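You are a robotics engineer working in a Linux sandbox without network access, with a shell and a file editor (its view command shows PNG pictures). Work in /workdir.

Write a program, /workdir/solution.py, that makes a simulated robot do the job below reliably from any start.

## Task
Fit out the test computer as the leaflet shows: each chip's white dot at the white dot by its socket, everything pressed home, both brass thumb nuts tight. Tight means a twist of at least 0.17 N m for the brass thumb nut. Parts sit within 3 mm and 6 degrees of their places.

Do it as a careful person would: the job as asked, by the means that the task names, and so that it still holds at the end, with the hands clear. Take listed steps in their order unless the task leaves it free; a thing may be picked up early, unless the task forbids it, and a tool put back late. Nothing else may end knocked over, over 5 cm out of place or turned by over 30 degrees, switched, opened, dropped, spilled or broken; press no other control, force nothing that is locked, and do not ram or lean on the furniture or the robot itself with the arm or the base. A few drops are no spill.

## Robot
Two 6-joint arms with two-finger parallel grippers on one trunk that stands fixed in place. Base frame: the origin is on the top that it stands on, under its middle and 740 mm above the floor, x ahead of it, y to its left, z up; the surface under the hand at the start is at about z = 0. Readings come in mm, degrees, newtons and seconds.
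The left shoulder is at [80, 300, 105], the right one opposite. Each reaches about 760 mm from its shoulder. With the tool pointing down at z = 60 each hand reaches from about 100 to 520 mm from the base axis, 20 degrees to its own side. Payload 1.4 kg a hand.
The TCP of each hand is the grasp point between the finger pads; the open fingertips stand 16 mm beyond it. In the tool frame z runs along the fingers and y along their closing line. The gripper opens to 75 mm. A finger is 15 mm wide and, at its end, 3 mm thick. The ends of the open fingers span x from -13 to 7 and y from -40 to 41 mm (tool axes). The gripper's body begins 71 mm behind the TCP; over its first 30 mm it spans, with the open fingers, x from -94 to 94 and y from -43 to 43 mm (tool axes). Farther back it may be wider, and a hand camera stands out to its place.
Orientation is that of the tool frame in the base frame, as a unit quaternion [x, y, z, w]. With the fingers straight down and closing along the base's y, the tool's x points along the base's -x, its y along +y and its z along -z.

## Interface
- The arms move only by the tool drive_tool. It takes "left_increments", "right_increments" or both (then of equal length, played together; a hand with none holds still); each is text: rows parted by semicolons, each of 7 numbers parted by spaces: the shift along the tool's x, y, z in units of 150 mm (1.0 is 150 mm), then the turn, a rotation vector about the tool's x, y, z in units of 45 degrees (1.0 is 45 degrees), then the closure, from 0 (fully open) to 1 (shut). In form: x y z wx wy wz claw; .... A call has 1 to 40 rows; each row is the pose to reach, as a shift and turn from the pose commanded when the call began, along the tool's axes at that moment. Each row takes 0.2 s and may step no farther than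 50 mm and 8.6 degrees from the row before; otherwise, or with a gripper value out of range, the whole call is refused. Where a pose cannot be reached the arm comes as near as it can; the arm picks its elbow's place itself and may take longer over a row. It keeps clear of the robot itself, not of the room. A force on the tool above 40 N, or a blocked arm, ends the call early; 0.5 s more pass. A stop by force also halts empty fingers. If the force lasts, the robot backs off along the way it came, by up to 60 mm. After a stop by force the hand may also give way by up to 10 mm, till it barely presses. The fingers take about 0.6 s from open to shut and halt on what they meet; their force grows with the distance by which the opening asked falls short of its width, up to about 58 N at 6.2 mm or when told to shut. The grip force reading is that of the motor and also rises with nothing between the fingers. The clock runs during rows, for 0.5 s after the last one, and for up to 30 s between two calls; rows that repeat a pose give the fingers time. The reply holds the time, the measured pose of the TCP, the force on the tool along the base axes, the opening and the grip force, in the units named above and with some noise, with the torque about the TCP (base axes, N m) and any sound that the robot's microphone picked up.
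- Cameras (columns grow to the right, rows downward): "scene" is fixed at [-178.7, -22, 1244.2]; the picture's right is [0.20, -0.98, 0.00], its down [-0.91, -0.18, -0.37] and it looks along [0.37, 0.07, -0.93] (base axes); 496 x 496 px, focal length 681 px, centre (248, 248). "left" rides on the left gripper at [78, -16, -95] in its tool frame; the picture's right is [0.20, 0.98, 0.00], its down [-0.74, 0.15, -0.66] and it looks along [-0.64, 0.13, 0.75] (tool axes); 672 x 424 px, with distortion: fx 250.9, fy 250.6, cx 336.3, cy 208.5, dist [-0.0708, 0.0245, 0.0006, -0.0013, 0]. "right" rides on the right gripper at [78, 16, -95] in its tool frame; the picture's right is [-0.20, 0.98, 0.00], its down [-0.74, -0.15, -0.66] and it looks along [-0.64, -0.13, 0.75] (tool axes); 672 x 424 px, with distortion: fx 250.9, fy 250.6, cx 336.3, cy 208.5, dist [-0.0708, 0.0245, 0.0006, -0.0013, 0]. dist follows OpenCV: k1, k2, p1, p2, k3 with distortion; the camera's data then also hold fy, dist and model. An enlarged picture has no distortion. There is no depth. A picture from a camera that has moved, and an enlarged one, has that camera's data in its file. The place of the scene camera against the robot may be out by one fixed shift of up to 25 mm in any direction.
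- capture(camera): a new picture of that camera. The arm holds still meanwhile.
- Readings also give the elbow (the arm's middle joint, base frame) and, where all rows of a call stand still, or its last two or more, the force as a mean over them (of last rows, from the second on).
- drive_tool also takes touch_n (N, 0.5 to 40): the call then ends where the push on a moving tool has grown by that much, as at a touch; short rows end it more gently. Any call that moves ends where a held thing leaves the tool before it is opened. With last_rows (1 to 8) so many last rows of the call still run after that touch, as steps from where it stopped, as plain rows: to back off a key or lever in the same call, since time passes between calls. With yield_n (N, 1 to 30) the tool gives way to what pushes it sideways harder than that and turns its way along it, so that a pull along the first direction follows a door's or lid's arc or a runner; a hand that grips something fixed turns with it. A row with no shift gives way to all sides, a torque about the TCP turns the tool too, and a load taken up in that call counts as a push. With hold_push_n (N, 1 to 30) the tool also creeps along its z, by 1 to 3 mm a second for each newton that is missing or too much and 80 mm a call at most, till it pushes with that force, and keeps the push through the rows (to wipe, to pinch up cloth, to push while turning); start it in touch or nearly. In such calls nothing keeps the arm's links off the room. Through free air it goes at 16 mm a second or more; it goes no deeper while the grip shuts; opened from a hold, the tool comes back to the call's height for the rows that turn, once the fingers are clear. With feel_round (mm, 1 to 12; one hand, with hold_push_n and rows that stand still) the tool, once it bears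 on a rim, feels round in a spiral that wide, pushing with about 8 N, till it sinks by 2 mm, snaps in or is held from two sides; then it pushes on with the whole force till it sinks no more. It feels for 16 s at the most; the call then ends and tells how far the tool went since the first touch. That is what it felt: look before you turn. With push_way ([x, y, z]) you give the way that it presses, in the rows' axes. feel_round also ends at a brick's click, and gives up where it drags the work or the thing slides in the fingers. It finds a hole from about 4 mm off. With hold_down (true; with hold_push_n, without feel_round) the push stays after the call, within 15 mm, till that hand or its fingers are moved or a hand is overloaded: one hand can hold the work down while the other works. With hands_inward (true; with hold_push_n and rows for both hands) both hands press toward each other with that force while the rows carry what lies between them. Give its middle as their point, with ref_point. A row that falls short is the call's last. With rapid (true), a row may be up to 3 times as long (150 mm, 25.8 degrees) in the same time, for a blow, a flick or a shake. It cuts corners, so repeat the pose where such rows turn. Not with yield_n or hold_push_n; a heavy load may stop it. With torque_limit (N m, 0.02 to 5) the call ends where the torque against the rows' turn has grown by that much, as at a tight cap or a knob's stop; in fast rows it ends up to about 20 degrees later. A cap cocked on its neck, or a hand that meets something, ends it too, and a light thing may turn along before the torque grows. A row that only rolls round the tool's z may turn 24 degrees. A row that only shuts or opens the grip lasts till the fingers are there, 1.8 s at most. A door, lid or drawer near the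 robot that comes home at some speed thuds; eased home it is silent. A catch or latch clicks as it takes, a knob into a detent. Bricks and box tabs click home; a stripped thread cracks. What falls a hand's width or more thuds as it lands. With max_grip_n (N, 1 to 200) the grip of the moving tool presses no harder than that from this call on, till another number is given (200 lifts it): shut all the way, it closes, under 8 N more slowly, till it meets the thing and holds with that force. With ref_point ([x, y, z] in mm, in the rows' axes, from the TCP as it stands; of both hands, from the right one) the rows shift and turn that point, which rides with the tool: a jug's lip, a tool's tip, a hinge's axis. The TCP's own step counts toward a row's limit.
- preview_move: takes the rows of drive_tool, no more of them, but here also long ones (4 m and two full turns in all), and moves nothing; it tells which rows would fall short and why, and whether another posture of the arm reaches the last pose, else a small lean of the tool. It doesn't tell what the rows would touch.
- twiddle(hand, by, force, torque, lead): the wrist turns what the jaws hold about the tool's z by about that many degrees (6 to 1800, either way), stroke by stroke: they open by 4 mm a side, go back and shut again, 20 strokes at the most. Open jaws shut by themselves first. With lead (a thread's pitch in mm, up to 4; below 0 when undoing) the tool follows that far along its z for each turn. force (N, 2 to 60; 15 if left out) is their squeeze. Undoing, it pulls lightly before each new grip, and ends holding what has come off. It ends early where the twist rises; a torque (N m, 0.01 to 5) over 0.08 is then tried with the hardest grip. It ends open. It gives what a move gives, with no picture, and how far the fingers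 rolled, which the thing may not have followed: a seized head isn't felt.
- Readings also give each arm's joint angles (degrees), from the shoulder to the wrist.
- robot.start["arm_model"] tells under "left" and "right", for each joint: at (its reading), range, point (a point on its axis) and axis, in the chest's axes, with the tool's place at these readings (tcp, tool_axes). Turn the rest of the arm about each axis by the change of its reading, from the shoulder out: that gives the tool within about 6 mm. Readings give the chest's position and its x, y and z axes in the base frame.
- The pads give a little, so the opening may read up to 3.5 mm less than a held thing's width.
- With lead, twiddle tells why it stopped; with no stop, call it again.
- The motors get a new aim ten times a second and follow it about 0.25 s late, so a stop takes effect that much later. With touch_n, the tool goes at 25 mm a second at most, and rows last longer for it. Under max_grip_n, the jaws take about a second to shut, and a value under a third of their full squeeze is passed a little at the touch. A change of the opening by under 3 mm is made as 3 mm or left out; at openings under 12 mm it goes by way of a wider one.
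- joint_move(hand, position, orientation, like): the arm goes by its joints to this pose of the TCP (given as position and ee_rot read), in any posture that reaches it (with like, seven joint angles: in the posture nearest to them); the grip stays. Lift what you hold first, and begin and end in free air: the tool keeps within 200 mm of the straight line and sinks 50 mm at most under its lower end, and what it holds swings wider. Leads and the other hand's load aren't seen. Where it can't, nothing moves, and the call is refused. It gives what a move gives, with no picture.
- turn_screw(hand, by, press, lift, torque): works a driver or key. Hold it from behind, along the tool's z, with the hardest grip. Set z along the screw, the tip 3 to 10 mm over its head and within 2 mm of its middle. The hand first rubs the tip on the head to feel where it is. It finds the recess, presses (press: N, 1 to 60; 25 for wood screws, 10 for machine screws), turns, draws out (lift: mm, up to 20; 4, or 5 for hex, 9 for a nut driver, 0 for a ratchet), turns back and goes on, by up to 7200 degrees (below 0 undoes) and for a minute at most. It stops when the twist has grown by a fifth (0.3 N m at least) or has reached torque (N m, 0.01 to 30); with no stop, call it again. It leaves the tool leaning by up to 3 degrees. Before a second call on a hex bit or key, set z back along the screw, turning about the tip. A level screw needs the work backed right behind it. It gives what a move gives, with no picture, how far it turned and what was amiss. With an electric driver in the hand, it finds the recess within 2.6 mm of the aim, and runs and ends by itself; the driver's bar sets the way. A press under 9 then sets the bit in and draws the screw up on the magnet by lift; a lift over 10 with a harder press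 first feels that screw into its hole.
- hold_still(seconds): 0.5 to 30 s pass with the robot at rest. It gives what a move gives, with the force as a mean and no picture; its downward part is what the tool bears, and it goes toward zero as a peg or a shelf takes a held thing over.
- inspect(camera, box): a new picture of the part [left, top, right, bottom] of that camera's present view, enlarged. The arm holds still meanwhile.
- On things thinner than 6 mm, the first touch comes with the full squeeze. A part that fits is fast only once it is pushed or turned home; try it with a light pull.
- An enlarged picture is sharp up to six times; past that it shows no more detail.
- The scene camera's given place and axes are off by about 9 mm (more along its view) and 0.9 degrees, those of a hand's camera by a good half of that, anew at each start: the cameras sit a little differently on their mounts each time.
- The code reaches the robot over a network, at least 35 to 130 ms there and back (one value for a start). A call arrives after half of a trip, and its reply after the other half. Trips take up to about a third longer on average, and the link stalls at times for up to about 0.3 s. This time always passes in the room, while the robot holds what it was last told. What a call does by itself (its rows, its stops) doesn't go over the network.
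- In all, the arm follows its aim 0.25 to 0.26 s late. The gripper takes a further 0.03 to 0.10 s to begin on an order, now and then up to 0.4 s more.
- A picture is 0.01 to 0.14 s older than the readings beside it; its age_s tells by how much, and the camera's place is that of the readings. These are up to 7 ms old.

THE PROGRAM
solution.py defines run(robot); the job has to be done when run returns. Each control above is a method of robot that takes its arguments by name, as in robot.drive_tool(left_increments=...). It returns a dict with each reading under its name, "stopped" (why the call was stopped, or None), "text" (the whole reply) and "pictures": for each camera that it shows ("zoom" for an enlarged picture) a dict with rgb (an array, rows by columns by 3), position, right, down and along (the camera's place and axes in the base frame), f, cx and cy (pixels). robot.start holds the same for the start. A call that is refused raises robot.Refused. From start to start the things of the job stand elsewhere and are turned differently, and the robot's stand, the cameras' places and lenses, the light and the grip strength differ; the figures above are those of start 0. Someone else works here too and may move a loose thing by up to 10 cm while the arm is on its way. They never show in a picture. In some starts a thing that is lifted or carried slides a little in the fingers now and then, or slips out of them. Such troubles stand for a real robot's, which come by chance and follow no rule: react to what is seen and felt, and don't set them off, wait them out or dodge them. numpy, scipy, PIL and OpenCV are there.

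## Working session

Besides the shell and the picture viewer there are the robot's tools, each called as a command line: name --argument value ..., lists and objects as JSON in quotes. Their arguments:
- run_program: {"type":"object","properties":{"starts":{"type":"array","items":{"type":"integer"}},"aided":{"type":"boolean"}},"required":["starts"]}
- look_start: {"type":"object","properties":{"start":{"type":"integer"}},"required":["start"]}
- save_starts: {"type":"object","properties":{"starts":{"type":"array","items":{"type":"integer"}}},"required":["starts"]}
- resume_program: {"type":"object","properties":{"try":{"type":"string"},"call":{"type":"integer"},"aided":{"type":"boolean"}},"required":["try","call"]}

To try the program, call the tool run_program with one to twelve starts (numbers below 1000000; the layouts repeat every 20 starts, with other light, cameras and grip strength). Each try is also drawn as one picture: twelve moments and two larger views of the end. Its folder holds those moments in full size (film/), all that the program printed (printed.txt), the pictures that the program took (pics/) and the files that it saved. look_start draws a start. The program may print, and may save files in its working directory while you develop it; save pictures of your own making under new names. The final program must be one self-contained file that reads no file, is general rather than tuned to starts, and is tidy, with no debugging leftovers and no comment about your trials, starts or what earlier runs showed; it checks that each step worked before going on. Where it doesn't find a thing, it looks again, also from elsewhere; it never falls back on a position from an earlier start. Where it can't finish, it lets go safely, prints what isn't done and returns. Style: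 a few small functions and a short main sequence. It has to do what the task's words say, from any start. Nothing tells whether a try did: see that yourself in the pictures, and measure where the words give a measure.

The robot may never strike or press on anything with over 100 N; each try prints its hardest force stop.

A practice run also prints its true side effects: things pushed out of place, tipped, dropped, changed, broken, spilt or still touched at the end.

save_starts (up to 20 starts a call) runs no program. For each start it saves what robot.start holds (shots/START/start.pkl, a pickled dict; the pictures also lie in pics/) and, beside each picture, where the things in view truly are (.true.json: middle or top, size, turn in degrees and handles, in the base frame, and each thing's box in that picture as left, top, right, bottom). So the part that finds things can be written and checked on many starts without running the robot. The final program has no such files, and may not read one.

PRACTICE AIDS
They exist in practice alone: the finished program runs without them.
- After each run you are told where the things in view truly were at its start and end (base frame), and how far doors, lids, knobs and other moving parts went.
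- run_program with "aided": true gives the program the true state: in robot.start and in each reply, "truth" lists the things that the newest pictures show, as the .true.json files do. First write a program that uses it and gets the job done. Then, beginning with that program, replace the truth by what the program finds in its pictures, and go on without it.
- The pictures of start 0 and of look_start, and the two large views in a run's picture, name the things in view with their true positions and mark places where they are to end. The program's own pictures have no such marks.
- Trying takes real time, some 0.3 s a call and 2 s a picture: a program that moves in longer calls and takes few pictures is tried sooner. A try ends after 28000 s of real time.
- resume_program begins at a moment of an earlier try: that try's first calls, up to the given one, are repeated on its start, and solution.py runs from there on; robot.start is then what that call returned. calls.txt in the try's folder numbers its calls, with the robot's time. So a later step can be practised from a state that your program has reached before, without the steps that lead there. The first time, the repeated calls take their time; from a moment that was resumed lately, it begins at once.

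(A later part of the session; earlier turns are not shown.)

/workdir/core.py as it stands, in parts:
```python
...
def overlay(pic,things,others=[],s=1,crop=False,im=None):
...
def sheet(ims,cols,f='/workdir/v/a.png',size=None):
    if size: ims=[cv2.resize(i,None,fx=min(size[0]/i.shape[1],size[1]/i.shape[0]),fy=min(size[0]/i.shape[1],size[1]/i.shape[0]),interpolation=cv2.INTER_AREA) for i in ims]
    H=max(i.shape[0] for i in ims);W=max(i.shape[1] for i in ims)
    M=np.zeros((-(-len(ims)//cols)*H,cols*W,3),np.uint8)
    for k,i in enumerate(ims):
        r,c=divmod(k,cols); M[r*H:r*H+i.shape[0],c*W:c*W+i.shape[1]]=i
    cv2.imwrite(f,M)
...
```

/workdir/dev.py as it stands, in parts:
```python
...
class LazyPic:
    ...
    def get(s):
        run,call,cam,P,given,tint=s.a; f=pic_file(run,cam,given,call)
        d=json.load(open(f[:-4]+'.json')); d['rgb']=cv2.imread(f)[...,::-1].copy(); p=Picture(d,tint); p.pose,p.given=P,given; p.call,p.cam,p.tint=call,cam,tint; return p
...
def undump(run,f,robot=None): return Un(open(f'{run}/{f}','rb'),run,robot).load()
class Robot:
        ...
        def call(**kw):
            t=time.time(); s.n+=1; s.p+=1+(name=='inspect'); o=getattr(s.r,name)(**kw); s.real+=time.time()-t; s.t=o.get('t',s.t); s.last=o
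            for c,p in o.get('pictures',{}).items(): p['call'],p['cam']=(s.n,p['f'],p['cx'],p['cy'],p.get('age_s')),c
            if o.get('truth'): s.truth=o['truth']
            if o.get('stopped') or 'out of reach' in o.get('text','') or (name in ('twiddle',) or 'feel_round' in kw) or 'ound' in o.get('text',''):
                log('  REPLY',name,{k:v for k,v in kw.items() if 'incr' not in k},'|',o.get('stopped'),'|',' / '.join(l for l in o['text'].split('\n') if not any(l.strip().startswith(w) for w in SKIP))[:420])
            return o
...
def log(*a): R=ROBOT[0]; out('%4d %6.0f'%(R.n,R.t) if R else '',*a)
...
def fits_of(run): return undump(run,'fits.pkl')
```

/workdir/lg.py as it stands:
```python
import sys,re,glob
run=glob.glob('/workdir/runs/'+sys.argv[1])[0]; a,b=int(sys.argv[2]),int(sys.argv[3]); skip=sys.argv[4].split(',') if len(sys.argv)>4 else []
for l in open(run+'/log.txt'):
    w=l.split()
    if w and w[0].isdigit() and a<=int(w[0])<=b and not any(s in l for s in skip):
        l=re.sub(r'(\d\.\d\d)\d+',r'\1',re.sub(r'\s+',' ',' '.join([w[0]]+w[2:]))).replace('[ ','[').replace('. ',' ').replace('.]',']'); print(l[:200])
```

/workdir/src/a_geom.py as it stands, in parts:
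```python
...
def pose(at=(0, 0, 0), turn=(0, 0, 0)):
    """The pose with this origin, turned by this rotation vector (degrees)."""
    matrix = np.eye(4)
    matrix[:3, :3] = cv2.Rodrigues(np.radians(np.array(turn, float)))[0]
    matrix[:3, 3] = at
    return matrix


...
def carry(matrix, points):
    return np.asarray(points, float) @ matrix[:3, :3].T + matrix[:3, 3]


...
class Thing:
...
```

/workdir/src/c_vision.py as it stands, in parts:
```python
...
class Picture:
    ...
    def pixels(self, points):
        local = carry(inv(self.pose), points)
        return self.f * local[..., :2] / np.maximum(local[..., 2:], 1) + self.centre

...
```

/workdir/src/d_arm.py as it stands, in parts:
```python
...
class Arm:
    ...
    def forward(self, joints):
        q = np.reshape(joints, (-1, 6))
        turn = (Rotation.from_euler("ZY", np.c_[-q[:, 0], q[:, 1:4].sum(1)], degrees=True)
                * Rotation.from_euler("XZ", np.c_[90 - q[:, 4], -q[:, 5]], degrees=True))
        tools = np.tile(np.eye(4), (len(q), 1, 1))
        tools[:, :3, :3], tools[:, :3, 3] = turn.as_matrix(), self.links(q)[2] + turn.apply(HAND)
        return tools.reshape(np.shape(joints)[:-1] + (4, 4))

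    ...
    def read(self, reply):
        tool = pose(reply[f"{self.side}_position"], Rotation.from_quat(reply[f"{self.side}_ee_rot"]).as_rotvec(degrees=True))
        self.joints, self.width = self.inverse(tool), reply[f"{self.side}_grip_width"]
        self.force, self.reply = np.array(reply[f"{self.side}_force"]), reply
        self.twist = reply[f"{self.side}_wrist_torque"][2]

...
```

run_program --starts '[20,21,22,23,24,25,26,27,28,31]' --aided true

```text
start 20: the program ran to its end; ended at 1292 s after 644 calls; force stops 1, the hardest at 40 N; side effects: none; picture: runs/060_start20/film.png
truly, at the start (base frame, mm): card clamp bar middle [471.0, 128.0, 4.0], turned -160.0 degrees; processor chip middle [260.0, 240.0, 16.0], turned -68.0 degrees; video chip middle [328.0, 312.0, 16.0], turned 112.0 degrees; test rom chip middle [232.0, 308.0, 16.0], turned 112.0 degrees; test rom chip middle [276.0, 319.0, 16.0], turned -68.0 degrees; clock chip middle [338.0, 227.0, 9.0], turned 161.0 degrees; heat sink middle [466.0, 234.0, 6.0], turned -108.0 degrees; blade fuse middle [135.0, 266.0, 3.0], turned -176.0 degrees; blade fuse middle [367.0, 178.0, 3.0], turned -164.0 degrees; memory module middle [184.0, -258.0, 20.0], turned -79.0 degrees; memory module middle [211.0, -252.0, 20.0], turned -79.0 degrees; memory module middle [239.0, -247.0, 20.0], turned -79.0 degrees; memory module middle [266.0, -242.0, 20.0], turned -79.0 degrees; blue plug-in card middle [335.0, -229.0, 41.0], turned -79.0 degrees; yellow plug-in card middle [368.0, -222.0, 41.0], turned -79.0 degrees; red plug-in card middle [301.0, -235.0, 41.0], turned -79.0 degrees
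truly, at the end (base frame, mm): card clamp bar middle [471.0, 128.0, 4.0], turned -160.0 degrees; processor chip middle [274.0, 111.0, 20.0], turned -99.0 degrees; video chip middle [263.0, 40.0, 20.0], turned -99.0 degrees; test rom chip middle [245.0, -72.0, 20.0], turned -99.0 degrees; test rom chip middle [253.0, -22.0, 20.0], turned -99.0 degrees; clock chip middle [235.0, 121.0, 23.0], turned -99.0 degrees; heat sink middle [263.0, 40.0, 29.0], turned -99.0 degrees; blade fuse middle [220.0, 14.0, 26.0], turned 81.0 degrees; blade fuse middle [227.0, 56.0, 26.0], turned 81.0 degrees; memory module middle [184.0, -258.0, 20.0], turned -79.0 degrees; memory module middle [211.0, -252.0, 20.0], turned -79.0 degrees; memory module middle [239.0, -247.0, 20.0], turned -79.0 degrees; memory module middle [305.0, -492.0, 32.0], turned 148.0 degrees; blue plug-in card middle [335.0, -229.0, 41.0], turned -79.0 degrees; yellow plug-in card middle [368.0, -222.0, 41.0], turned -79.0 degrees; red plug-in card middle [301.0, -235.0, 41.0], turned -79.0 degrees
stopped the memory module can't be fitted (the board, tray or rack is not where it was)
steps done 8
calls 644 robot s 1292 real 1142 (in calls 626) cpu 223

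start 21: the program ran to its end; ended at 1486 s after 768 calls; force stops 0; side effects: none; picture: runs/060_start21/film.png
truly, at the start (base frame, mm): card clamp bar middle [478.0, 422.0, 4.0], turned 16.0 degrees; processor chip middle [226.0, 520.0, 16.0], turned -89.0 degrees; video chip middle [315.0, 562.0, 16.0], turned 91.0 degrees; test rom chip middle [225.0, 594.0, 16.0], turned 91.0 degrees; test rom chip middle [270.0, 588.0, 16.0], turned -89.0 degrees; clock chip middle [271.0, 520.0, 18.0], turned -89.0 degrees; heat sink middle [453.0, 664.0, 6.0], turned -21.0 degrees; blade fuse middle [290.0, 693.0, 3.0], turned 10.0 degrees; blade fuse middle [359.0, 486.0, 6.0], turned 92.0 degrees; memory module middle [157.0, 103.0, 20.0], turned -97.0 degrees; memory module middle [185.0, 100.0, 20.0], turned -97.0 degrees; memory module middle [212.0, 97.0, 20.0], turned -97.0 degrees; memory module middle [240.0, 94.0, 20.0], turned -97.0 degrees; blue plug-in card middle [309.0, 86.0, 41.0], turned -97.0 degrees; yellow plug-in card middle [343.0, 82.0, 41.0], turned -97.0 degrees; red plug-in card middle [276.0, 90.0, 41.0], turned -97.0 degrees
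truly, at the end (base frame, mm): card clamp bar middle [478.0, 422.0, 4.0], turned 16.0 degrees; video chip middle [277.0, 346.0, 20.0], turned -90.0 degrees; test rom chip middle [277.0, 284.0, 20.0], turned -90.0 degrees; test rom chip middle [277.0, 233.0, 20.0], turned -90.0 degrees; clock chip middle [237.0, 422.0, 23.0], turned -90.0 degrees; heat sink middle [75.0, 642.0, 6.0], turned -90.0 degrees; blade fuse middle [239.0, 314.0, 26.0], turned -90.0 degrees; memory module middle [157.0, 103.0, 20.0], turned -97.0 degrees; memory module middle [185.0, 100.0, 20.0], turned -97.0 degrees; memory module middle [212.0, 97.0, 20.0], turned -97.0 degrees; memory module middle [240.0, 94.0, 20.0], turned -97.0 degrees; blue plug-in card middle [309.0, 86.0, 41.0], turned -97.0 degrees; yellow plug-in card middle [343.0, 82.0, 41.0], turned -97.0 degrees; red plug-in card middle [276.0, 90.0, 41.0], turned -97.0 degrees; brass thumb nut middle [476.0, 271.0, 7.0], turned 2.0 degrees; brass thumb nut middle [402.0, 107.0, 7.0], turned 174.0 degrees
stopped the heat sink can't be fitted (no heat sink is in sight)
steps done 7
calls 768 robot s 1486 real 1157 (in calls 615) cpu 245

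start 22: the program ran to its end; ended at 1070 s after 514 calls; force stops 0; side effects: none; picture: runs/060_start22/film.png
truly, at the start (base frame, mm): card clamp bar middle [479.0, 227.0, 4.0], turned -16.0 degrees; processor chip middle [255.0, 386.0, 16.0], turned -83.0 degrees; video chip middle [340.0, 438.0, 16.0], turned 97.0 degrees; test rom chip middle [246.0, 459.0, 16.0], turned 97.0 degrees; test rom chip middle [292.0, 458.0, 16.0], turned -83.0 degrees; clock chip middle [300.0, 390.0, 18.0], turned -83.0 degrees; heat sink middle [81.0, 447.0, 6.0], turned 29.0 degrees; blade fuse middle [146.0, 128.0, 3.0], turned 146.0 degrees; blade fuse middle [358.0, 357.0, 3.0], turned 45.0 degrees; memory module middle [158.0, -41.0, 20.0], turned -96.0 degrees; memory module middle [186.0, -44.0, 20.0], turned -96.0 degrees; memory module middle [214.0, -47.0, 20.0], turned -96.0 degrees; memory module middle [242.0, -50.0, 20.0], turned -96.0 degrees; blue plug-in card middle [311.0, -57.0, 41.0], turned -96.0 degrees; yellow plug-in card middle [345.0, -61.0, 41.0], turned -96.0 degrees; red plug-in card middle [277.0, -54.0, 41.0], turned -96.0 degrees
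truly, at the end (base frame, mm): card clamp bar middle [479.0, 227.0, 4.0], turned -16.0 degrees; processor chip middle [180.0, 159.0, 20.0], turned -33.0 degrees; video chip middle [263.0, 140.0, 18.0], turned -32.0 degrees; test rom chip middle [292.0, 85.0, 20.0], turned -34.0 degrees; test rom chip middle [334.0, 57.0, 20.0], turned -34.0 degrees; clock chip middle [154.0, 127.0, 23.0], turned -33.0 degrees; heat sink middle [270.0, 155.0, 24.0], turned -29.0 degrees; blade fuse middle [345.0, 122.0, 24.0], turned 153.0 degrees; blade fuse middle [246.0, 70.0, 26.0], turned 147.0 degrees; memory module middle [218.0, 107.0, 17.0], turned -33.0 degrees; memory module middle [198.0, -103.0, 20.0], turned -81.0 degrees; memory module middle [225.0, -99.0, 20.0], turned -81.0 degrees; memory module middle [253.0, -95.0, 20.0], turned -81.0 degrees; blue plug-in card middle [322.0, -84.0, 41.0], turned -81.0 degrees; yellow plug-in card middle [356.0, -79.0, 41.0], turned -81.0 degrees; red plug-in card middle [288.0, -89.0, 41.0], turned -81.0 degrees
stopped the memory module can't be fitted (the board, tray or rack is not where it was)
steps done 8
calls 514 robot s 1070 real 985 (in calls 484) cpu 209

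start 23: the program ran to its end; ended at 3103 s after 1671 calls; force stops 1, the hardest at 40 N; side effects: none; picture: runs/060_start23/film.png
truly, at the start (base frame, mm): card clamp bar middle [488.0, 53.0, 4.0], turned 132.0 degrees; processor chip middle [203.0, 541.0, 16.0], turned -102.0 degrees; video chip middle [299.0, 563.0, 16.0], turned 78.0 degrees; test rom chip middle [217.0, 614.0, 16.0], turned 78.0 degrees; test rom chip middle [260.0, 598.0, 16.0], turned -102.0 degrees; clock chip middle [246.0, 531.0, 18.0], turned -102.0 degrees; heat sink middle [456.0, 429.0, 6.0], turned -64.0 degrees; blade fuse middle [165.0, 352.0, 3.0], turned -64.0 degrees; blade fuse middle [437.0, 571.0, 3.0], turned -161.0 degrees; memory module middle [164.0, 63.0, 20.0], turned -83.0 degrees; memory module middle [191.0, 67.0, 20.0], turned -83.0 degrees; memory module middle [219.0, 70.0, 20.0], turned -83.0 degrees; memory module middle [247.0, 74.0, 20.0], turned -83.0 degrees; blue plug-in card middle [316.0, 83.0, 41.0], turned -83.0 degrees; yellow plug-in card middle [350.0, 87.0, 41.0], turned -83.0 degrees; red plug-in card middle [282.0, 79.0, 41.0], turned -83.0 degrees
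truly, at the end (base frame, mm): card clamp bar middle [488.0, 53.0, 4.0], turned 132.0 degrees; processor chip middle [276.0, 406.0, 20.0], turned -94.0 degrees; test rom chip middle [265.0, 221.0, 20.0], turned -93.0 degrees; test rom chip middle [268.0, 272.0, 20.0], turned -93.0 degrees; clock chip middle [236.0, 412.0, 23.0], turned -94.0 degrees; heat sink middle [272.0, 334.0, 29.0], turned 87.0 degrees; blade fuse middle [235.0, 346.0, 27.0], turned -93.0 degrees; memory module middle [430.0, 258.0, 2.0], turned -93.0 degrees; memory module middle [191.0, 67.0, 20.0], turned -83.0 degrees; memory module middle [219.0, 70.0, 20.0], turned -83.0 degrees; memory module middle [113.0, 574.0, 2.0], turned 93.0 degrees; blue plug-in card middle [316.0, 83.0, 41.0], turned -83.0 degrees; yellow plug-in card middle [350.0, 87.0, 41.0], turned -83.0 degrees; red plug-in card middle [282.0, 79.0, 41.0], turned -83.0 degrees; brass thumb nut middle [477.0, 266.0, 7.0], turned -99.0 degrees; brass thumb nut middle [464.0, 174.0, 7.0], turned -57.0 degrees
stopped the memory module can't be fitted (the memory module does not go in)
steps done 8
calls 1671 robot s 3103 real 2492 (in calls 1824) cpu 401

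start 24: the program ran to its end; ended at 929 s after 429 calls; force stops 1, the hardest at 40 N; side effects: none; picture: runs/060_start24/film.png
truly, at the start (base frame, mm): card clamp bar middle [463.0, 92.0, 4.0], turned 8.0 degrees; processor chip middle [235.0, 256.0, 16.0], turned -101.0 degrees; video chip middle [331.0, 280.0, 16.0], turned 79.0 degrees; test rom chip middle [249.0, 329.0, 16.0], turned 79.0 degrees; test rom chip middle [292.0, 314.0, 16.0], turned -101.0 degrees; clock chip middle [279.0, 247.0, 18.0], turned -101.0 degrees; heat sink middle [532.0, 330.0, 6.0], turned -73.0 degrees; blade fuse middle [467.0, 247.0, 3.0], turned 121.0 degrees; blade fuse middle [155.0, 254.0, 3.0], turned -51.0 degrees; memory module middle [189.0, -211.0, 20.0], turned -85.0 degrees; memory module middle [217.0, -209.0, 20.0], turned -85.0 degrees; memory module middle [245.0, -207.0, 20.0], turned -85.0 degrees; memory module middle [273.0, -204.0, 20.0], turned -85.0 degrees; blue plug-in card middle [342.0, -199.0, 41.0], turned -85.0 degrees; yellow plug-in card middle [376.0, -196.0, 41.0], turned -85.0 degrees; red plug-in card middle [308.0, -201.0, 41.0], turned -85.0 degrees
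truly, at the end (base frame, mm): card clamp bar middle [463.0, 92.0, 4.0], turned 8.0 degrees; processor chip middle [277.0, 116.0, 22.0], turned -89.0 degrees; video chip middle [331.0, 280.0, 16.0], turned 79.0 degrees; test rom chip middle [249.0, 329.0, 16.0], turned 79.0 degrees; test rom chip middle [292.0, 314.0, 16.0], turned -101.0 degrees; clock chip middle [279.0, 247.0, 18.0], turned -101.0 degrees; heat sink middle [532.0, 330.0, 6.0], turned -73.0 degrees; blade fuse middle [467.0, 247.0, 3.0], turned 121.0 degrees; blade fuse middle [155.0, 254.0, 3.0], turned -51.0 degrees; memory module middle [189.0, -211.0, 20.0], turned -85.0 degrees; memory module middle [217.0, -209.0, 20.0], turned -85.0 degrees; memory module middle [245.0, -207.0, 20.0], turned -85.0 degrees; memory module middle [273.0, -204.0, 20.0], turned -85.0 degrees; blue plug-in card middle [342.0, -199.0, 41.0], turned -85.0 degrees; yellow plug-in card middle [376.0, -196.0, 41.0], turned -85.0 degrees; red plug-in card middle [308.0, -201.0, 41.0], turned -85.0 degrees
stopped the processor can't be fitted (no processor is in sight)
steps done 0
calls 429 robot s 929 real 898 (in calls 362) cpu 225

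start 25: the program ran to its end; ended at 2253 s after 1294 calls; force stops 0; side effects: none; picture: runs/060_start25/film.png
truly, at the start (base frame, mm): card clamp bar middle [464.0, 65.0, 4.0], turned -12.0 degrees; processor chip middle [233.0, 273.0, 16.0], turned -97.0 degrees; video chip middle [328.0, 302.0, 16.0], turned 83.0 degrees; test rom chip middle [243.0, 346.0, 16.0], turned 83.0 degrees; test rom chip middle [287.0, 334.0, 16.0], turned -97.0 degrees; clock chip middle [278.0, 266.0, 18.0], turned -97.0 degrees; heat sink middle [487.0, 285.0, 6.0], turned -128.0 degrees; blade fuse middle [489.0, 213.0, 3.0], turned 84.0 degrees; blade fuse middle [86.0, 84.0, 3.0], turned 151.0 degrees; memory module middle [269.0, -258.0, 20.0], turned -74.0 degrees; memory module middle [295.0, -251.0, 20.0], turned -74.0 degrees; memory module middle [322.0, -243.0, 20.0], turned -74.0 degrees; memory module middle [349.0, -235.0, 20.0], turned -74.0 degrees; blue plug-in card middle [416.0, -216.0, 41.0], turned -74.0 degrees; yellow plug-in card middle [449.0, -206.0, 41.0], turned -74.0 degrees; red plug-in card middle [384.0, -225.0, 41.0], turned -74.0 degrees
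truly, at the end (base frame, mm): card clamp bar middle [448.0, 20.0, 4.0], turned -20.0 degrees; processor chip middle [316.0, 98.0, 20.0], turned -149.0 degrees; video chip middle [254.0, 61.0, 20.0], turned -150.0 degrees; test rom chip middle [156.0, 3.0, 20.0], turned -149.0 degrees; test rom chip middle [200.0, 30.0, 20.0], turned -149.0 degrees; clock chip middle [299.0, 134.0, 23.0], turned -149.0 degrees; heat sink middle [254.0, 61.0, 29.0], turned 31.0 degrees; blade fuse middle [207.0, 77.0, 27.0], turned 31.0 degrees; memory module middle [269.0, -258.0, 20.0], turned -74.0 degrees; memory module middle [295.0, -251.0, 20.0], turned -74.0 degrees; memory module middle [157.0, -113.0, 4.0], turned 146.0 degrees; memory module middle [349.0, -235.0, 20.0], turned -74.0 degrees; blue plug-in card middle [416.0, -216.0, 41.0], turned -74.0 degrees; yellow plug-in card middle [449.0, -206.0, 41.0], turned -74.0 degrees; red plug-in card middle [384.0, -225.0, 41.0], turned -74.0 degrees; brass thumb nut middle [454.0, -41.0, 7.0], turned -97.0 degrees
stopped the memory module can't be fitted (the memory module does not go in)
steps done 8
calls 1294 robot s 2253 real 1946 (in calls 1416) cpu 266

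start 26: the program ran to its end; ended at 2093 s after 1135 calls; force stops 0; side effects: none; picture: runs/060_start26/film.png
truly, at the start (base frame, mm): card clamp bar middle [451.0, 63.0, 4.0], turned 2.0 degrees; processor chip middle [203.0, 226.0, 16.0], turned -93.0 degrees; video chip middle [295.0, 262.0, 16.0], turned 87.0 degrees; test rom chip middle [207.0, 300.0, 16.0], turned 87.0 degrees; test rom chip middle [251.0, 290.0, 16.0], turned -93.0 degrees; clock chip middle [248.0, 222.0, 18.0], turned -93.0 degrees; heat sink middle [459.0, 330.0, 6.0], turned 49.0 degrees; blade fuse middle [147.0, 27.0, 3.0], turned 143.0 degrees; blade fuse middle [151.0, 112.0, 3.0], turned 65.0 degrees; memory module middle [146.0, -208.0, 20.0], turned -89.0 degrees; memory module middle [174.0, -208.0, 20.0], turned -89.0 degrees; memory module middle [202.0, -208.0, 20.0], turned -89.0 degrees; memory module middle [230.0, -208.0, 20.0], turned -89.0 degrees; blue plug-in card middle [300.0, -207.0, 41.0], turned -89.0 degrees; yellow plug-in card middle [334.0, -207.0, 41.0], turned -89.0 degrees; red plug-in card middle [266.0, -207.0, 41.0], turned -89.0 degrees
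truly, at the end (base frame, mm): card clamp bar middle [451.0, 63.0, 4.0], turned 2.0 degrees; processor chip middle [269.0, 103.0, 20.0], turned -110.0 degrees; test rom chip middle [206.0, -71.0, 20.0], turned -110.0 degrees; test rom chip middle [223.0, -23.0, 20.0], turned -110.0 degrees; clock chip middle [233.0, 121.0, 23.0], turned -110.0 degrees; heat sink middle [244.0, 36.0, 29.0], turned -110.0 degrees; blade fuse middle [198.0, 18.0, 27.0], turned 70.0 degrees; blade fuse middle [212.0, 58.0, 27.0], turned 70.0 degrees; memory module middle [146.0, -209.0, 20.0], turned -90.0 degrees; memory module middle [174.0, -209.0, 20.0], turned -90.0 degrees; memory module middle [202.0, -209.0, 20.0], turned -90.0 degrees; memory module middle [304.0, -313.0, 19.0], turned 89.0 degrees; blue plug-in card middle [299.0, -210.0, 41.0], turned -90.0 degrees; yellow plug-in card middle [333.0, -209.0, 41.0], turned -90.0 degrees; red plug-in card middle [265.0, -209.0, 41.0], turned -90.0 degrees; brass thumb nut middle [456.0, -52.0, 7.0], turned -144.0 degrees
stopped the memory module can't be fitted (the memory module does not go in)
steps done 8
calls 1135 robot s 2093 real 1697 (in calls 1196) cpu 237

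start 27: the program ran to its end; ended at 579 s after 282 calls; force stops 0; side effects: none; picture: runs/060_start27/film.png
truly, at the start (base frame, mm): card clamp bar middle [471.0, 41.0, 4.0], turned -23.0 degrees; processor chip middle [243.0, 260.0, 16.0], turned -87.0 degrees; video chip middle [331.0, 305.0, 16.0], turned 93.0 degrees; test rom chip middle [240.0, 334.0, 16.0], turned 93.0 degrees; test rom chip middle [285.0, 329.0, 16.0], turned -87.0 degrees; clock chip middle [312.0, 244.0, 19.0], turned 154.0 degrees; heat sink middle [475.0, 259.0, 6.0], turned 94.0 degrees; blade fuse middle [180.0, 313.0, 3.0], turned -113.0 degrees; blade fuse middle [92.0, 89.0, 3.0], turned 68.0 degrees; memory module middle [202.0, -192.0, 20.0], turned -98.0 degrees; memory module middle [230.0, -195.0, 20.0], turned -98.0 degrees; memory module middle [257.0, -199.0, 20.0], turned -98.0 degrees; memory module middle [285.0, -203.0, 20.0], turned -98.0 degrees; blue plug-in card middle [354.0, -212.0, 41.0], turned -98.0 degrees; yellow plug-in card middle [388.0, -217.0, 41.0], turned -98.0 degrees; red plug-in card middle [321.0, -208.0, 41.0], turned -98.0 degrees
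truly, at the end (base frame, mm): card clamp bar middle [471.0, 41.0, 4.0], turned -23.0 degrees; processor chip middle [277.0, 118.0, 20.0], turned -90.0 degrees; video chip middle [277.0, 46.0, 20.0], turned -90.0 degrees; test rom chip middle [277.0, -67.0, 20.0], turned -90.0 degrees; test rom chip middle [277.0, -16.0, 20.0], turned -90.0 degrees; clock chip middle [237.0, 122.0, 23.0], turned -90.0 degrees; heat sink middle [475.0, 259.0, 6.0], turned 94.0 degrees; blade fuse middle [180.0, 313.0, 3.0], turned -113.0 degrees; blade fuse middle [92.0, 90.0, 3.0], turned 70.0 degrees; memory module middle [202.0, -192.0, 20.0], turned -98.0 degrees; memory module middle [230.0, -195.0, 20.0], turned -98.0 degrees; memory module middle [257.0, -199.0, 20.0], turned -98.0 degrees; memory module middle [285.0, -203.0, 20.0], turned -98.0 degrees; blue plug-in card middle [354.0, -212.0, 41.0], turned -98.0 degrees; yellow plug-in card middle [388.0, -217.0, 41.0], turned -98.0 degrees; red plug-in card middle [321.0, -208.0, 41.0], turned -98.0 degrees
stopped the fuse can't be fitted (there is no clear way)
steps done 5
calls 282 robot s 579 real 543 (in calls 247) cpu 100

start 28: the program ran to its end; ended at 4839 s after 2768 calls; force stops 0; side effects: none; picture: runs/060_start28/film.png
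truly, at the start (base frame, mm): card clamp bar middle [472.0, 277.0, 4.0], turned 11.0 degrees; processor chip middle [240.0, 422.0, 16.0], turned -90.0 degrees; video chip middle [330.0, 463.0, 16.0], turned 90.0 degrees; test rom chip middle [240.0, 496.0, 16.0], turned 90.0 degrees; test rom chip middle [285.0, 489.0, 16.0], turned -90.0 degrees; clock chip middle [305.0, 407.0, 12.0], turned 106.0 degrees; heat sink middle [463.0, 471.0, 6.0], turned -91.0 degrees; blade fuse middle [328.0, 574.0, 3.0], turned -137.0 degrees; blade fuse middle [273.0, 568.0, 3.0], turned 95.0 degrees; memory module middle [218.0, -53.0, 20.0], turned -76.0 degrees; memory module middle [245.0, -46.0, 20.0], turned -76.0 degrees; memory module middle [272.0, -40.0, 20.0], turned -76.0 degrees; memory module middle [300.0, -33.0, 20.0], turned -76.0 degrees; blue plug-in card middle [367.0, -17.0, 41.0], turned -76.0 degrees; yellow plug-in card middle [400.0, -9.0, 41.0], turned -76.0 degrees; red plug-in card middle [334.0, -25.0, 41.0], turned -76.0 degrees
truly, at the end (base frame, mm): card clamp bar middle [472.0, 277.0, 4.0], turned 11.0 degrees; processor chip middle [270.0, 298.0, 20.0], turned -91.0 degrees; video chip middle [269.0, 226.0, 20.0], turned -90.0 degrees; test rom chip middle [268.0, 164.0, 20.0], turned -90.0 degrees; test rom chip middle [268.0, 113.0, 20.0], turned -91.0 degrees; clock chip middle [230.0, 303.0, 23.0], turned -91.0 degrees; heat sink middle [275.0, 222.0, 30.0], turned -95.0 degrees; blade fuse middle [231.0, 237.0, 27.0], turned 90.0 degrees; blade fuse middle [231.0, 194.0, 27.0], turned 90.0 degrees; memory module middle [391.0, 141.0, 29.0], turned -90.0 degrees; memory module middle [367.0, 141.0, 29.0], turned -90.0 degrees;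 memory module middle [343.0, 142.0, 29.0], turned -90.0 degrees; memory module middle [137.0, 15.0, 2.0], turned 2.0 degrees; blue plug-in card middle [368.0, -16.0, 41.0], turned -76.0 degrees; yellow plug-in card middle [401.0, -8.0, 41.0], turned -76.0 degrees; red plug-in card middle [335.0, -24.0, 41.0], turned -76.0 degrees
stopped the memory module can't be fitted (the memory module does not go in)
steps done 11
calls 2768 robot s 4839 real 3799 (in calls 3072) cpu 433

start 31: the program ran to its end; ended at 3618 s after 2054 calls; force stops 1, the hardest at 40 N; side effects: none; picture: runs/060_start31/film.png
truly, at the start (base frame, mm): card clamp bar middle [83.0, 100.0, 4.0], turned 127.0 degrees; processor chip middle [172.0, 376.0, 16.0], turned -83.0 degrees; video chip middle [257.0, 427.0, 16.0], turned 97.0 degrees; test rom chip middle [164.0, 449.0, 16.0], turned 97.0 degrees; test rom chip middle [209.0, 448.0, 16.0], turned -83.0 degrees; clock chip middle [217.0, 380.0, 18.0], turned -83.0 degrees; heat sink middle [413.0, 299.0, 6.0], turned -165.0 degrees; blade fuse middle [-23.0, 412.0, 3.0], turned -52.0 degrees; blade fuse middle [126.0, 233.0, 3.0], turned 89.0 degrees; memory module middle [167.0, -54.0, 20.0], turned -108.0 degrees; memory module middle [194.0, -63.0, 20.0], turned -108.0 degrees; memory module middle [221.0, -71.0, 20.0], turned -108.0 degrees; memory module middle [247.0, -80.0, 20.0], turned -108.0 degrees; blue plug-in card middle [314.0, -101.0, 41.0], turned -108.0 degrees; yellow plug-in card middle [346.0, -111.0, 41.0], turned -108.0 degrees; red plug-in card middle [281.0, -91.0, 41.0], turned -108.0 degrees
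truly, at the end (base frame, mm): card clamp bar middle [83.0, 100.0, 4.0], turned 127.0 degrees; test rom chip middle [234.0, 132.0, 20.0], turned -86.0 degrees; test rom chip middle [237.0, 81.0, 20.0], turned -86.0 degrees; heat sink middle [230.0, 194.0, 29.0], turned 94.0 degrees; blade fuse middle [194.0, 159.0, 27.0], turned -86.0 degrees; blade fuse middle [191.0, 201.0, 27.0], turned 94.0 degrees; memory module middle [358.0, 118.0, 29.0], turned -86.0 degrees; memory module middle [334.0, 116.0, 29.0], turned -86.0 degrees; memory module middle [310.0, 115.0, 29.0], turned -86.0 degrees; memory module middle [268.0, 112.0, 16.0], turned -86.0 degrees; blue plug-in card middle [312.0, -100.0, 41.0], turned -108.0 degrees; yellow plug-in card middle [345.0, -111.0, 41.0], turned -108.0 degrees; red plug-in card middle [279.0, -90.0, 41.0], turned -108.0 degrees; brass thumb nut middle [403.0, 111.0, 7.0], turned -23.0 degrees; brass thumb nut middle [429.0, 1.0, 7.0], turned -70.0 degrees; control panel middle [305.0, -288.0, 28.0], turned 0.0 degrees
stopped the memory module can't be fitted (no memory module is in sight)
steps done 11
calls 2054 robot s 3618 real 2823 (in calls 2144) cpu 393
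```

```bash
cd /workdir; python summ.py '060_start2[0256]' | grep -v "#[0-7] .* s-\?0.[0-9]([0-9.]*)$" | cut -c1-420
```

```text
== 060_start20
435 #8 memor R t-10 H(-0.4,-2.7,-0.6).. p22=3.5 p29=3.8 H(-0.1,-0.0,-0.1)... p22=3.4 p29=3.8 H(0.1,-0.2,0.0).. p22=3.7 p29=4.1 H(-0.0,-0.1,0.0)... p22=9.0 H(-0.1,-0.0,-0.1).... p22=3.9 H(-0.2,0.1,-0.3)..... p22=3.4 p29=3.6 !!@589 Trouble('the memory module does not go in') H(0.1,0.1,0.1) !!@597 Lost('the board, tray or rack is not where it was') H(0.1,-0.1,0.1) !!@607 Lost('the board, tray or rack is not where it was
== 060_start22
406 #8 memor L t-0 H(0.9,-3.9,0.2)... p22=4.0 H(1.5,0.9,2.7) !!@444 Lost('the board, tray or rack is not where it was') !!@457 Trouble('the board is not in sight') H(-0.1,0.1,-0.1) !!@465 Lost('the board, tray or rack is not where it was') !!@478 Trouble('the board is not in sight') H(0.1,0.2,0.2) !!@486 Lost('the board, tray or rack is not where it was') !!@499 Trouble('the board is not in sight') H(-0.0,0.1,-0.0) !
== 060_start25
433 #8 memor R t-0 H(-0.8,-3.0,-1.0).. p22=3.4 p29=3.6 H(-0.1,-0.1,-0.2)... p22=4.1 H(-0.0,-0.1,-0.1) !!@493 Lost('the board, tray or rack is not where it was') H(0.0,0.0,-0.0)... p22=4.0 H(0.1,0.1,0.2) !!@522 Lost('the board, tray or rack is not where it was') H(0.0,0.1,0.1).. p22=3.5 p29=3.4 H(-0.4,-0.3,-1.0)... p22=4.1 H(-0.1,-0.1,-0.3)...... p22=4.0 H(-0.0,0.0,-0.1)... p22=9.3 H(-0.1,-0.1,-0.3).... p22=9.3 H(0.1,
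== 060_start26
408 #8 memor R t-0 H(0.0,-2.1,-0.3).. p22=3.3 p29=3.0 H(-0.0,0.0,-0.0)... p22=3.0 p29=2.8 H(0.1,0.1,0.0) !!@469 Lost('the board, tray or rack is not where it was') H(-0.0,-0.1,-0.0).. p22=3.2 p29=3.3 H(-0.1,0.1,-0.1).. p22=3.0 p29=3.0 H(-0.0,-0.1,-0.1)... p22=2.6 p29=3.2 H(-0.1,0.2,-0.1)... p22=8.7 H(0.1,-0.1,0.1).... p22=2.7 p29=2.6 H(-0.1,0.0,-0.1).. p22=2.7 p29=3.0 !!@600 Trouble('the memory module does not go in'
```

```bash
cd /workdir && python lg.py 060_start26 408 440 "see_held,sight BOARD" | cut -c1-140 | head -48; python -c "
from dev import *
F=fits_of('/workdir/runs/060_start26'); I=[i for i,f in enumerate(F) if f['by']=='show_held']
ims=[]
for i in I[1:3]:
    d=F[i]; p=d['pic'].get(); im=overlay(p,[Thing(t.shape,d['motion']@t.pose) for t in d['things']],d['others'],3)
    c=(p.pixels(d['frame'][:3,3])*3).astype(int); ims.append(im[max(c[1]-220,0):c[1]+380,c[0]-380:c[0]+380])
sheet(ims,2)"
```

```text
408 fit#267 see_seated heat sink 0.81 n=384 [0.1 0.5 -0.3 0.1 0.3 0.3] 0.4s
408 seen at seat 0.80 -0.23 [0.05 0.51 -0.28 0.11 0.33 0.28]
408 CHECKPOINT
408 STEP 8 memory module
408 MOVE memory module right True grip 1.77 [233.21 -213.52 7.51 1.59 -1.56 -90.11] [171.15 167.14] tilt -1.40e-14 [-1 -1.25 29 ]
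412 fit#268 sight RACK 0.91 n=133 [-3.9 -2.3 -2 -0.5 0.2 0.1] 0.2s
414 fit#269 sight RACK 0.96 n=248 [-0.6 0.1 0.2 0.1 0 -0.2] 0.1s
417 fit#270 sight RACK 0.93 n=259 [-0.5 0.7 -0.1 -0.2 0 0.1] 0.1s
418 gripped [0.93 -0 1.06 0 -0.21 -0 ] 2.9
419 held [3 7 1] tilt 0 est 1 w 2.9 F [-0.8 0.3 -1.6]
420 fit#271 stays RACK 0.90 n=275 [0.1 -1 0 0 0.1 -0.2] 0.2s
421 held [-4 9 1] tilt 15 est 14 w 2.9 F [-1.9 -2.1 -1.6]
424 fit#272 show_held memory module 0.69 n=193 [2.4 2 0.6 0.3 -0.1 -0.2] 0.1s
424 fit#273 show_held memory module 0.82 n=221 [0 -0 0 0 -0 0] 1.0s
424 fit#274 show_held FINGERS 0.81 n=74 [0.5 0.4 -2 -0.2 0.2 0 ] 1.1s
424 SHOWN 0.82 0.81 [0.03 -0.01 -2.13 -0.02 -0.27 0.01]
425 held [-3 12 0] tilt 0 est 0 w 2.9 F [2.1 2.6 0.6]
426 miss [2.24 -1.49 -10.26 -0.48 0.36 0.62] in hand [-0 -0.31 -0.16 0.1 -0.17 -0.27]
427 held [-3 12 -0] tilt 0 est 1 w 2.9 F [-4 -3.9 -1.1]
428 held [-2 12 0] tilt 0 est 0 w 2.9 F [-1.2 -0.5 0.8]
429 held [-2 12 -0] tilt 0 est 0 w 2.9 F [-6.5 -5.4 -1.9]
430 held [-2 12 -0] tilt 0 est 0 w 2.9 F [-2 -0.7 -0.4]
431 miss [0.09 0.1 -0.14 -0.12 -0.18 0.12] in hand [-0.11 -0.34 -0.1 0.03 0.13 -0.38]
432 held [-3 12 0] tilt 0 est 0 w 2.9 F [2.5 3.8 6.9]
433 held [-1 10 4] tilt 0 est 1 w 2.9 F [-1.1 -0.4 21.2]
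434 held [-2 12 -0] tilt 0 est 0 w 2.9 F [-2.4 -0.8 1.6]
435 pushed 22 3.33 [-0.15 -0.07 2.77 0.72 -0.06 -0.2 ] [-2.4 -0.8 1.6]
436 held [0 11 6] tilt 0 est 1 w 2.9 F [-1.3 0.5 27.8]
437 held [-2 11 0] tilt 0 est 1 w 2.9 F [-2.7 -1.6 1.2]
438 pushed 29 2.98 [-0.06 0.02 2.54 0.56 0.05 -0.12] [-2.7 -1.6 1.2]
439 held [-2 12 -1] tilt 1 est 1 w 2.9 F [-1.2 -1.4 -4 ]
440 held [-3 9 -1] tilt 15 est 15 w 2.9 F [3 1.7 2.9]
```

View /workdir/v/a.png

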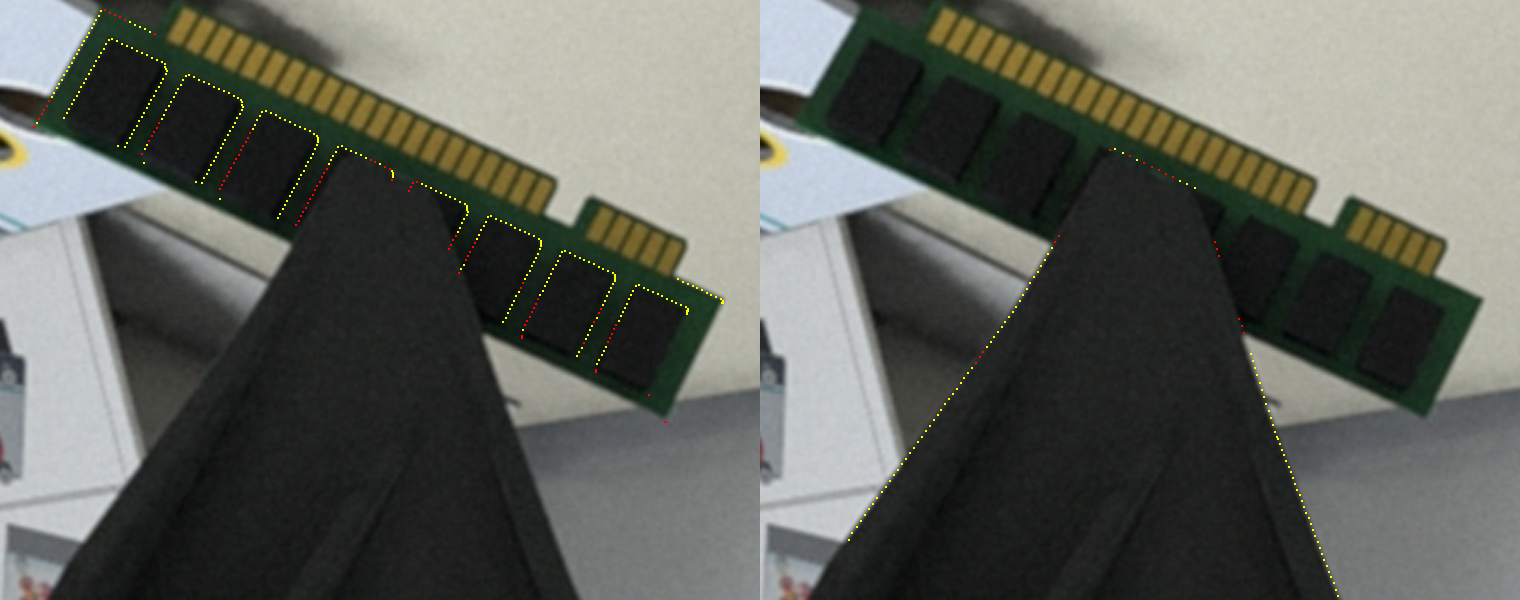

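```bash
cd /workdir && cat > t55.py <<'E'
from dev import *
import re
R=[]
for run in sorted(glob.glob('runs/060_*')+glob.glob('runs/056_*')+glob.glob('runs/05[0-4]_*')):
    f=sorted(glob.glob(run+'/cell_*.pkl'),key=lambda f:int(f.split('_')[-1][:-4]))
    if not f or int(f[0].split('_')[-1][:-4])>170: continue
    try: cell=undump(run,os.path.basename(f[0]))
    except Exception as e: continue
    v=[gap(a.nominal_mount,a.mount) for a in cell.arms]; R.append(v)
    if '060' in run:
        L=open(run+'/log.txt').read(); H=[]
        for m in re.finditer(r'MOVE memory module (\w+).*?tilt (\S+).*?gripped (\[.*?\]).*?SHOWN \S+ \S+ (\[.*?\])',L,re.S): H.append((m[1][0],round(float(m[2])),np.array(m[3][1:-1].split(),float)[[0,2]].round(1).tolist(),np.array(m[4][1:-1].split(),float)[[0,2,4]].round(1).tolist()))
        print(run[5:],v[0][:3].round(1),v[1][:3].round(1),H[:4])
R=np.array(R); print(len(R)); print(R.mean(0)); print(R.std(0))
E
python t55.py
```

```text
060_start20 [1.  1.4 8.4] [-2.7 -2.9  1.7] [('r', -10, [-0.1, 1.2], [-0.4, -2.7, -0.6])]
060_start21 [ 5.   0.7 -3.1] [-1.5  1.   0.6] []
060_start22 [7.1 1.4 5.9] [5.4 3.7 1.4] [('l', 0, [1.1, -0.6], [0.9, -3.9, 0.2])]
060_start23 [ 1.3 -3.2  2.9] [ 1.3  1.4 -0.9] [('l', 0, [-0.1, 1.3], [-1.0, -2.5, -1.1]), ('l', -10, [0.3, 0.4], [-1.3, -2.8, -0.9])]
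060_start24 [-4.6  0.9  2.3] [ 0.1 -1.3  3.8] []
060_start25 [-7.3 -1.  10.3] [ 4.5 -1.9  1.9] [('r', 0, [-0.7, 1.1], [-0.8, -3.0, -1.0])]
060_start26 [-6.7  4.1  5.3] [-7.1 -1.2 13.7] [('r', 0, [0.9, 1.1], [0.0, -2.1, -0.3])]
060_start27 [ 4.2 -1.4  5.4] [-4.3 -1.6  6. ] []
060_start28 [ 3.5 -2.5  2.3] [-4.1 -3.5  4.6] [('l', 0, [0.6, -0.8], [1.6, -2.5, -0.7]), ('l', 0, [1.2, 2.3], [1.5, 2.7, 0.4]), ('l', 0, [-0.2, -0.3], [1.6, -2.7, -0.6]), ('l', 0, [0.6, 0.2], [1.1, -3.7, 0.4])]
060_start31 [ 1.5  1.2 -0.7] [ 4.5 -3.5  1.9] [('l', 0, [0.5, -0.9], [-0.8, -2.2, -0.8]), ('l', 0, [0.3, 1.6], [-0.9, -2.3, -0.9]), ('l', 0, [2.0, 1.4], [-0.1, -2.9, -0.4]), ('l', 0, [1.2, -0.8], [-0.1, -2.6, -0.5])]
16
[[-0.62  0.62  2.83  0.02  0.14  0.11]
 [ 0.52 -0.86  1.24 -0.01  0.11 -0.01]]
[[5.08 2.01 4.28 0.28 0.26 0.27]
 [4.17 2.66 4.86 0.23 0.32 0.25]]
```

```bash
cd /workdir && python -c "
from dev import *
F=fits_of('/workdir/runs/059_start9'); ims=[]
for i in (40,11):
    d=F[i]; p=d['pic'].get(); p.rgb=(255*(p.rgb/255.)**0.55).astype(np.uint8); im=overlay(p,[Thing(t.shape,d['motion']@t.pose) for t in d['things']],d['others'],4)
    c=(p.pixels(d['frame'][:3,3])*4).astype(int); ims.append(im[max(c[1]-120,0):c[1]+760,c[0]-460:c[0]+400])
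sheet(ims,2)"
```

```text
(no output)
```

View /workdir/v/a.png

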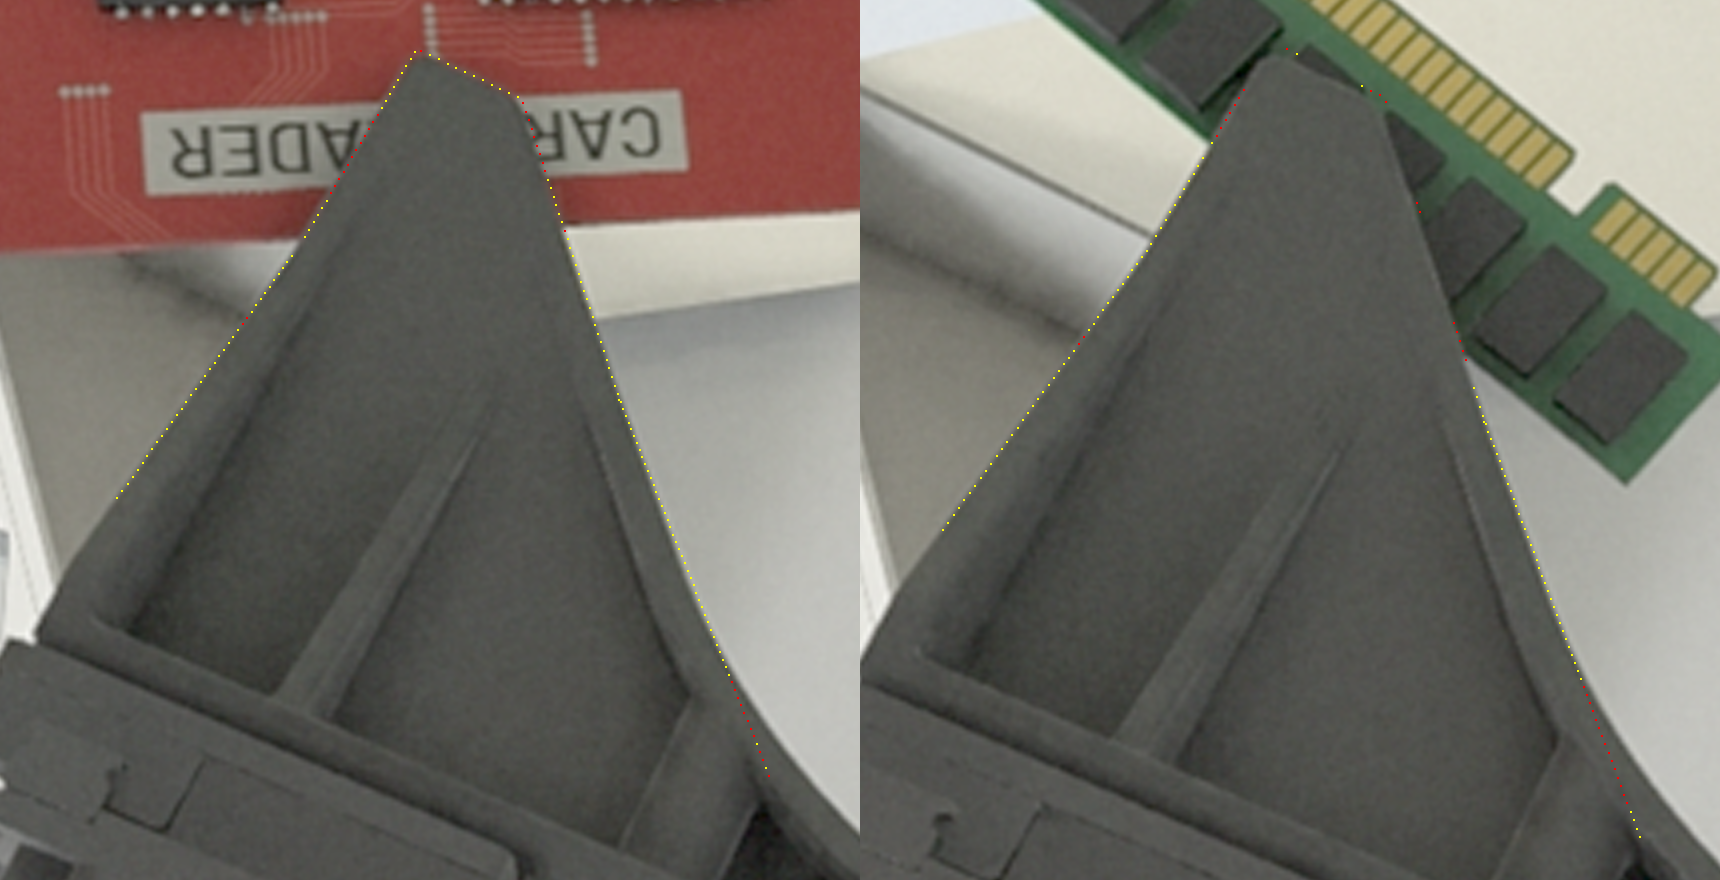

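```bash
cd /workdir && cat > t56.py <<'E'
from dev import *
ALL=[]
for run in sorted(glob.glob('runs/060_*')):
    f=sorted(glob.glob(run+'/cell_*.pkl'),key=lambda f:int(f.split('_')[-1][:-4])); cell=undump(run,os.path.basename(f[0]))
    F=undump(run,'fits.pkl'); D=undump(run,'drives.pkl'); arms={a.side:a for a in cell.arms}; o=[]
    S=[(i,d) for i,d in enumerate(F) if d['by']=='see_seated' and d['name'] in('processor','video chip','ROM','clock chip','heat sink') and d['score']>.5]
    for (i,a),(j,b) in zip(S,S[1:]):
        ca,cb=a['pic'].call[0],b['pic'].call[0]
        if a['name']!=b['name'] or cb-ca>10: continue
        ds=[d for d in D if ca<d['n']<cb]; before=[d for d in D if d['n']<ca][-1]; arm=arms[before['side']]
        tool=a['pic'].a[3]@inv(arm.mount); drift=tool@inv(arm.forward(before['joints']+arm.offsets))
        T=drift@arm.forward(ds[-2]['joints']+arm.offsets); tips=carry(T,[(7,0,16),(-5,0,16)])[:,2].min()
        top=b['things'][0].pose[2,3]+{'clock chip':12.6,'heat sink':12.9}.get(a['name'],7.6)
        t=np.degrees(np.arcsin(T[2,0])); o.append('%s t%.0f %.1f'%(arm.side[0],t,tips-top)); ALL.append((t,tips-top))
    print(run[5:],' | '.join(o))
A=np.array(ALL); print(A[:,1].mean(),A[:,1].std())
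E
python t56.py
```

```text
060_start20 l t-30 1.0 | l t-0 0.9 | l t0 1.0 | l t-11 1.1 | l t-1 1.8 | l t-0 0.9
060_start21 l t-1 1.3 | l t0 1.2 | l t-1 0.9 | l t1 1.1 | l t0 1.6
060_start22 l t0 1.7 | l t-1 1.4 | l t-2 0.7 | l t-0 1.6 | l t-0 2.2 | l t9 1.0 | l t9 0.8
060_start23 l t-0 1.1 | l t1 0.9 | l t0 1.1 | l t-10 0.6 | l t-0 1.4 | l t0 2.8 | l t0 2.4 | l t1 1.5
060_start24 l t-31 1.8 | l t-31 1.9
060_start25 l t-30 0.6 | l t-0 0.9 | l t0 0.9 | l t-11 0.7 | l t1 1.9 | l t-0 0.4
060_start26 l t-30 1.1 | l t-0 1.6 | l t-0 1.8 | l t1 1.2 | l t-12 1.4 | l t-0 1.9 | l t-10 0.7
060_start27 l t-30 0.9 | l t-0 1.2 | l t-1 1.0 | l t-10 0.8 | l t25 2.1
060_start28 l t0 1.4 | l t-0 1.6 | l t-2 1.4 | l t10 0.8 | l t29 2.3 | l t-2 3.0 | l t-2 3.0
060_start31 l t0 1.2 | l t0 1.4 | l t0 1.1 | l t8 1.5 | l t0 1.1 | l t-10 1.2
1.3512013917012633 0.5812727998505307
```

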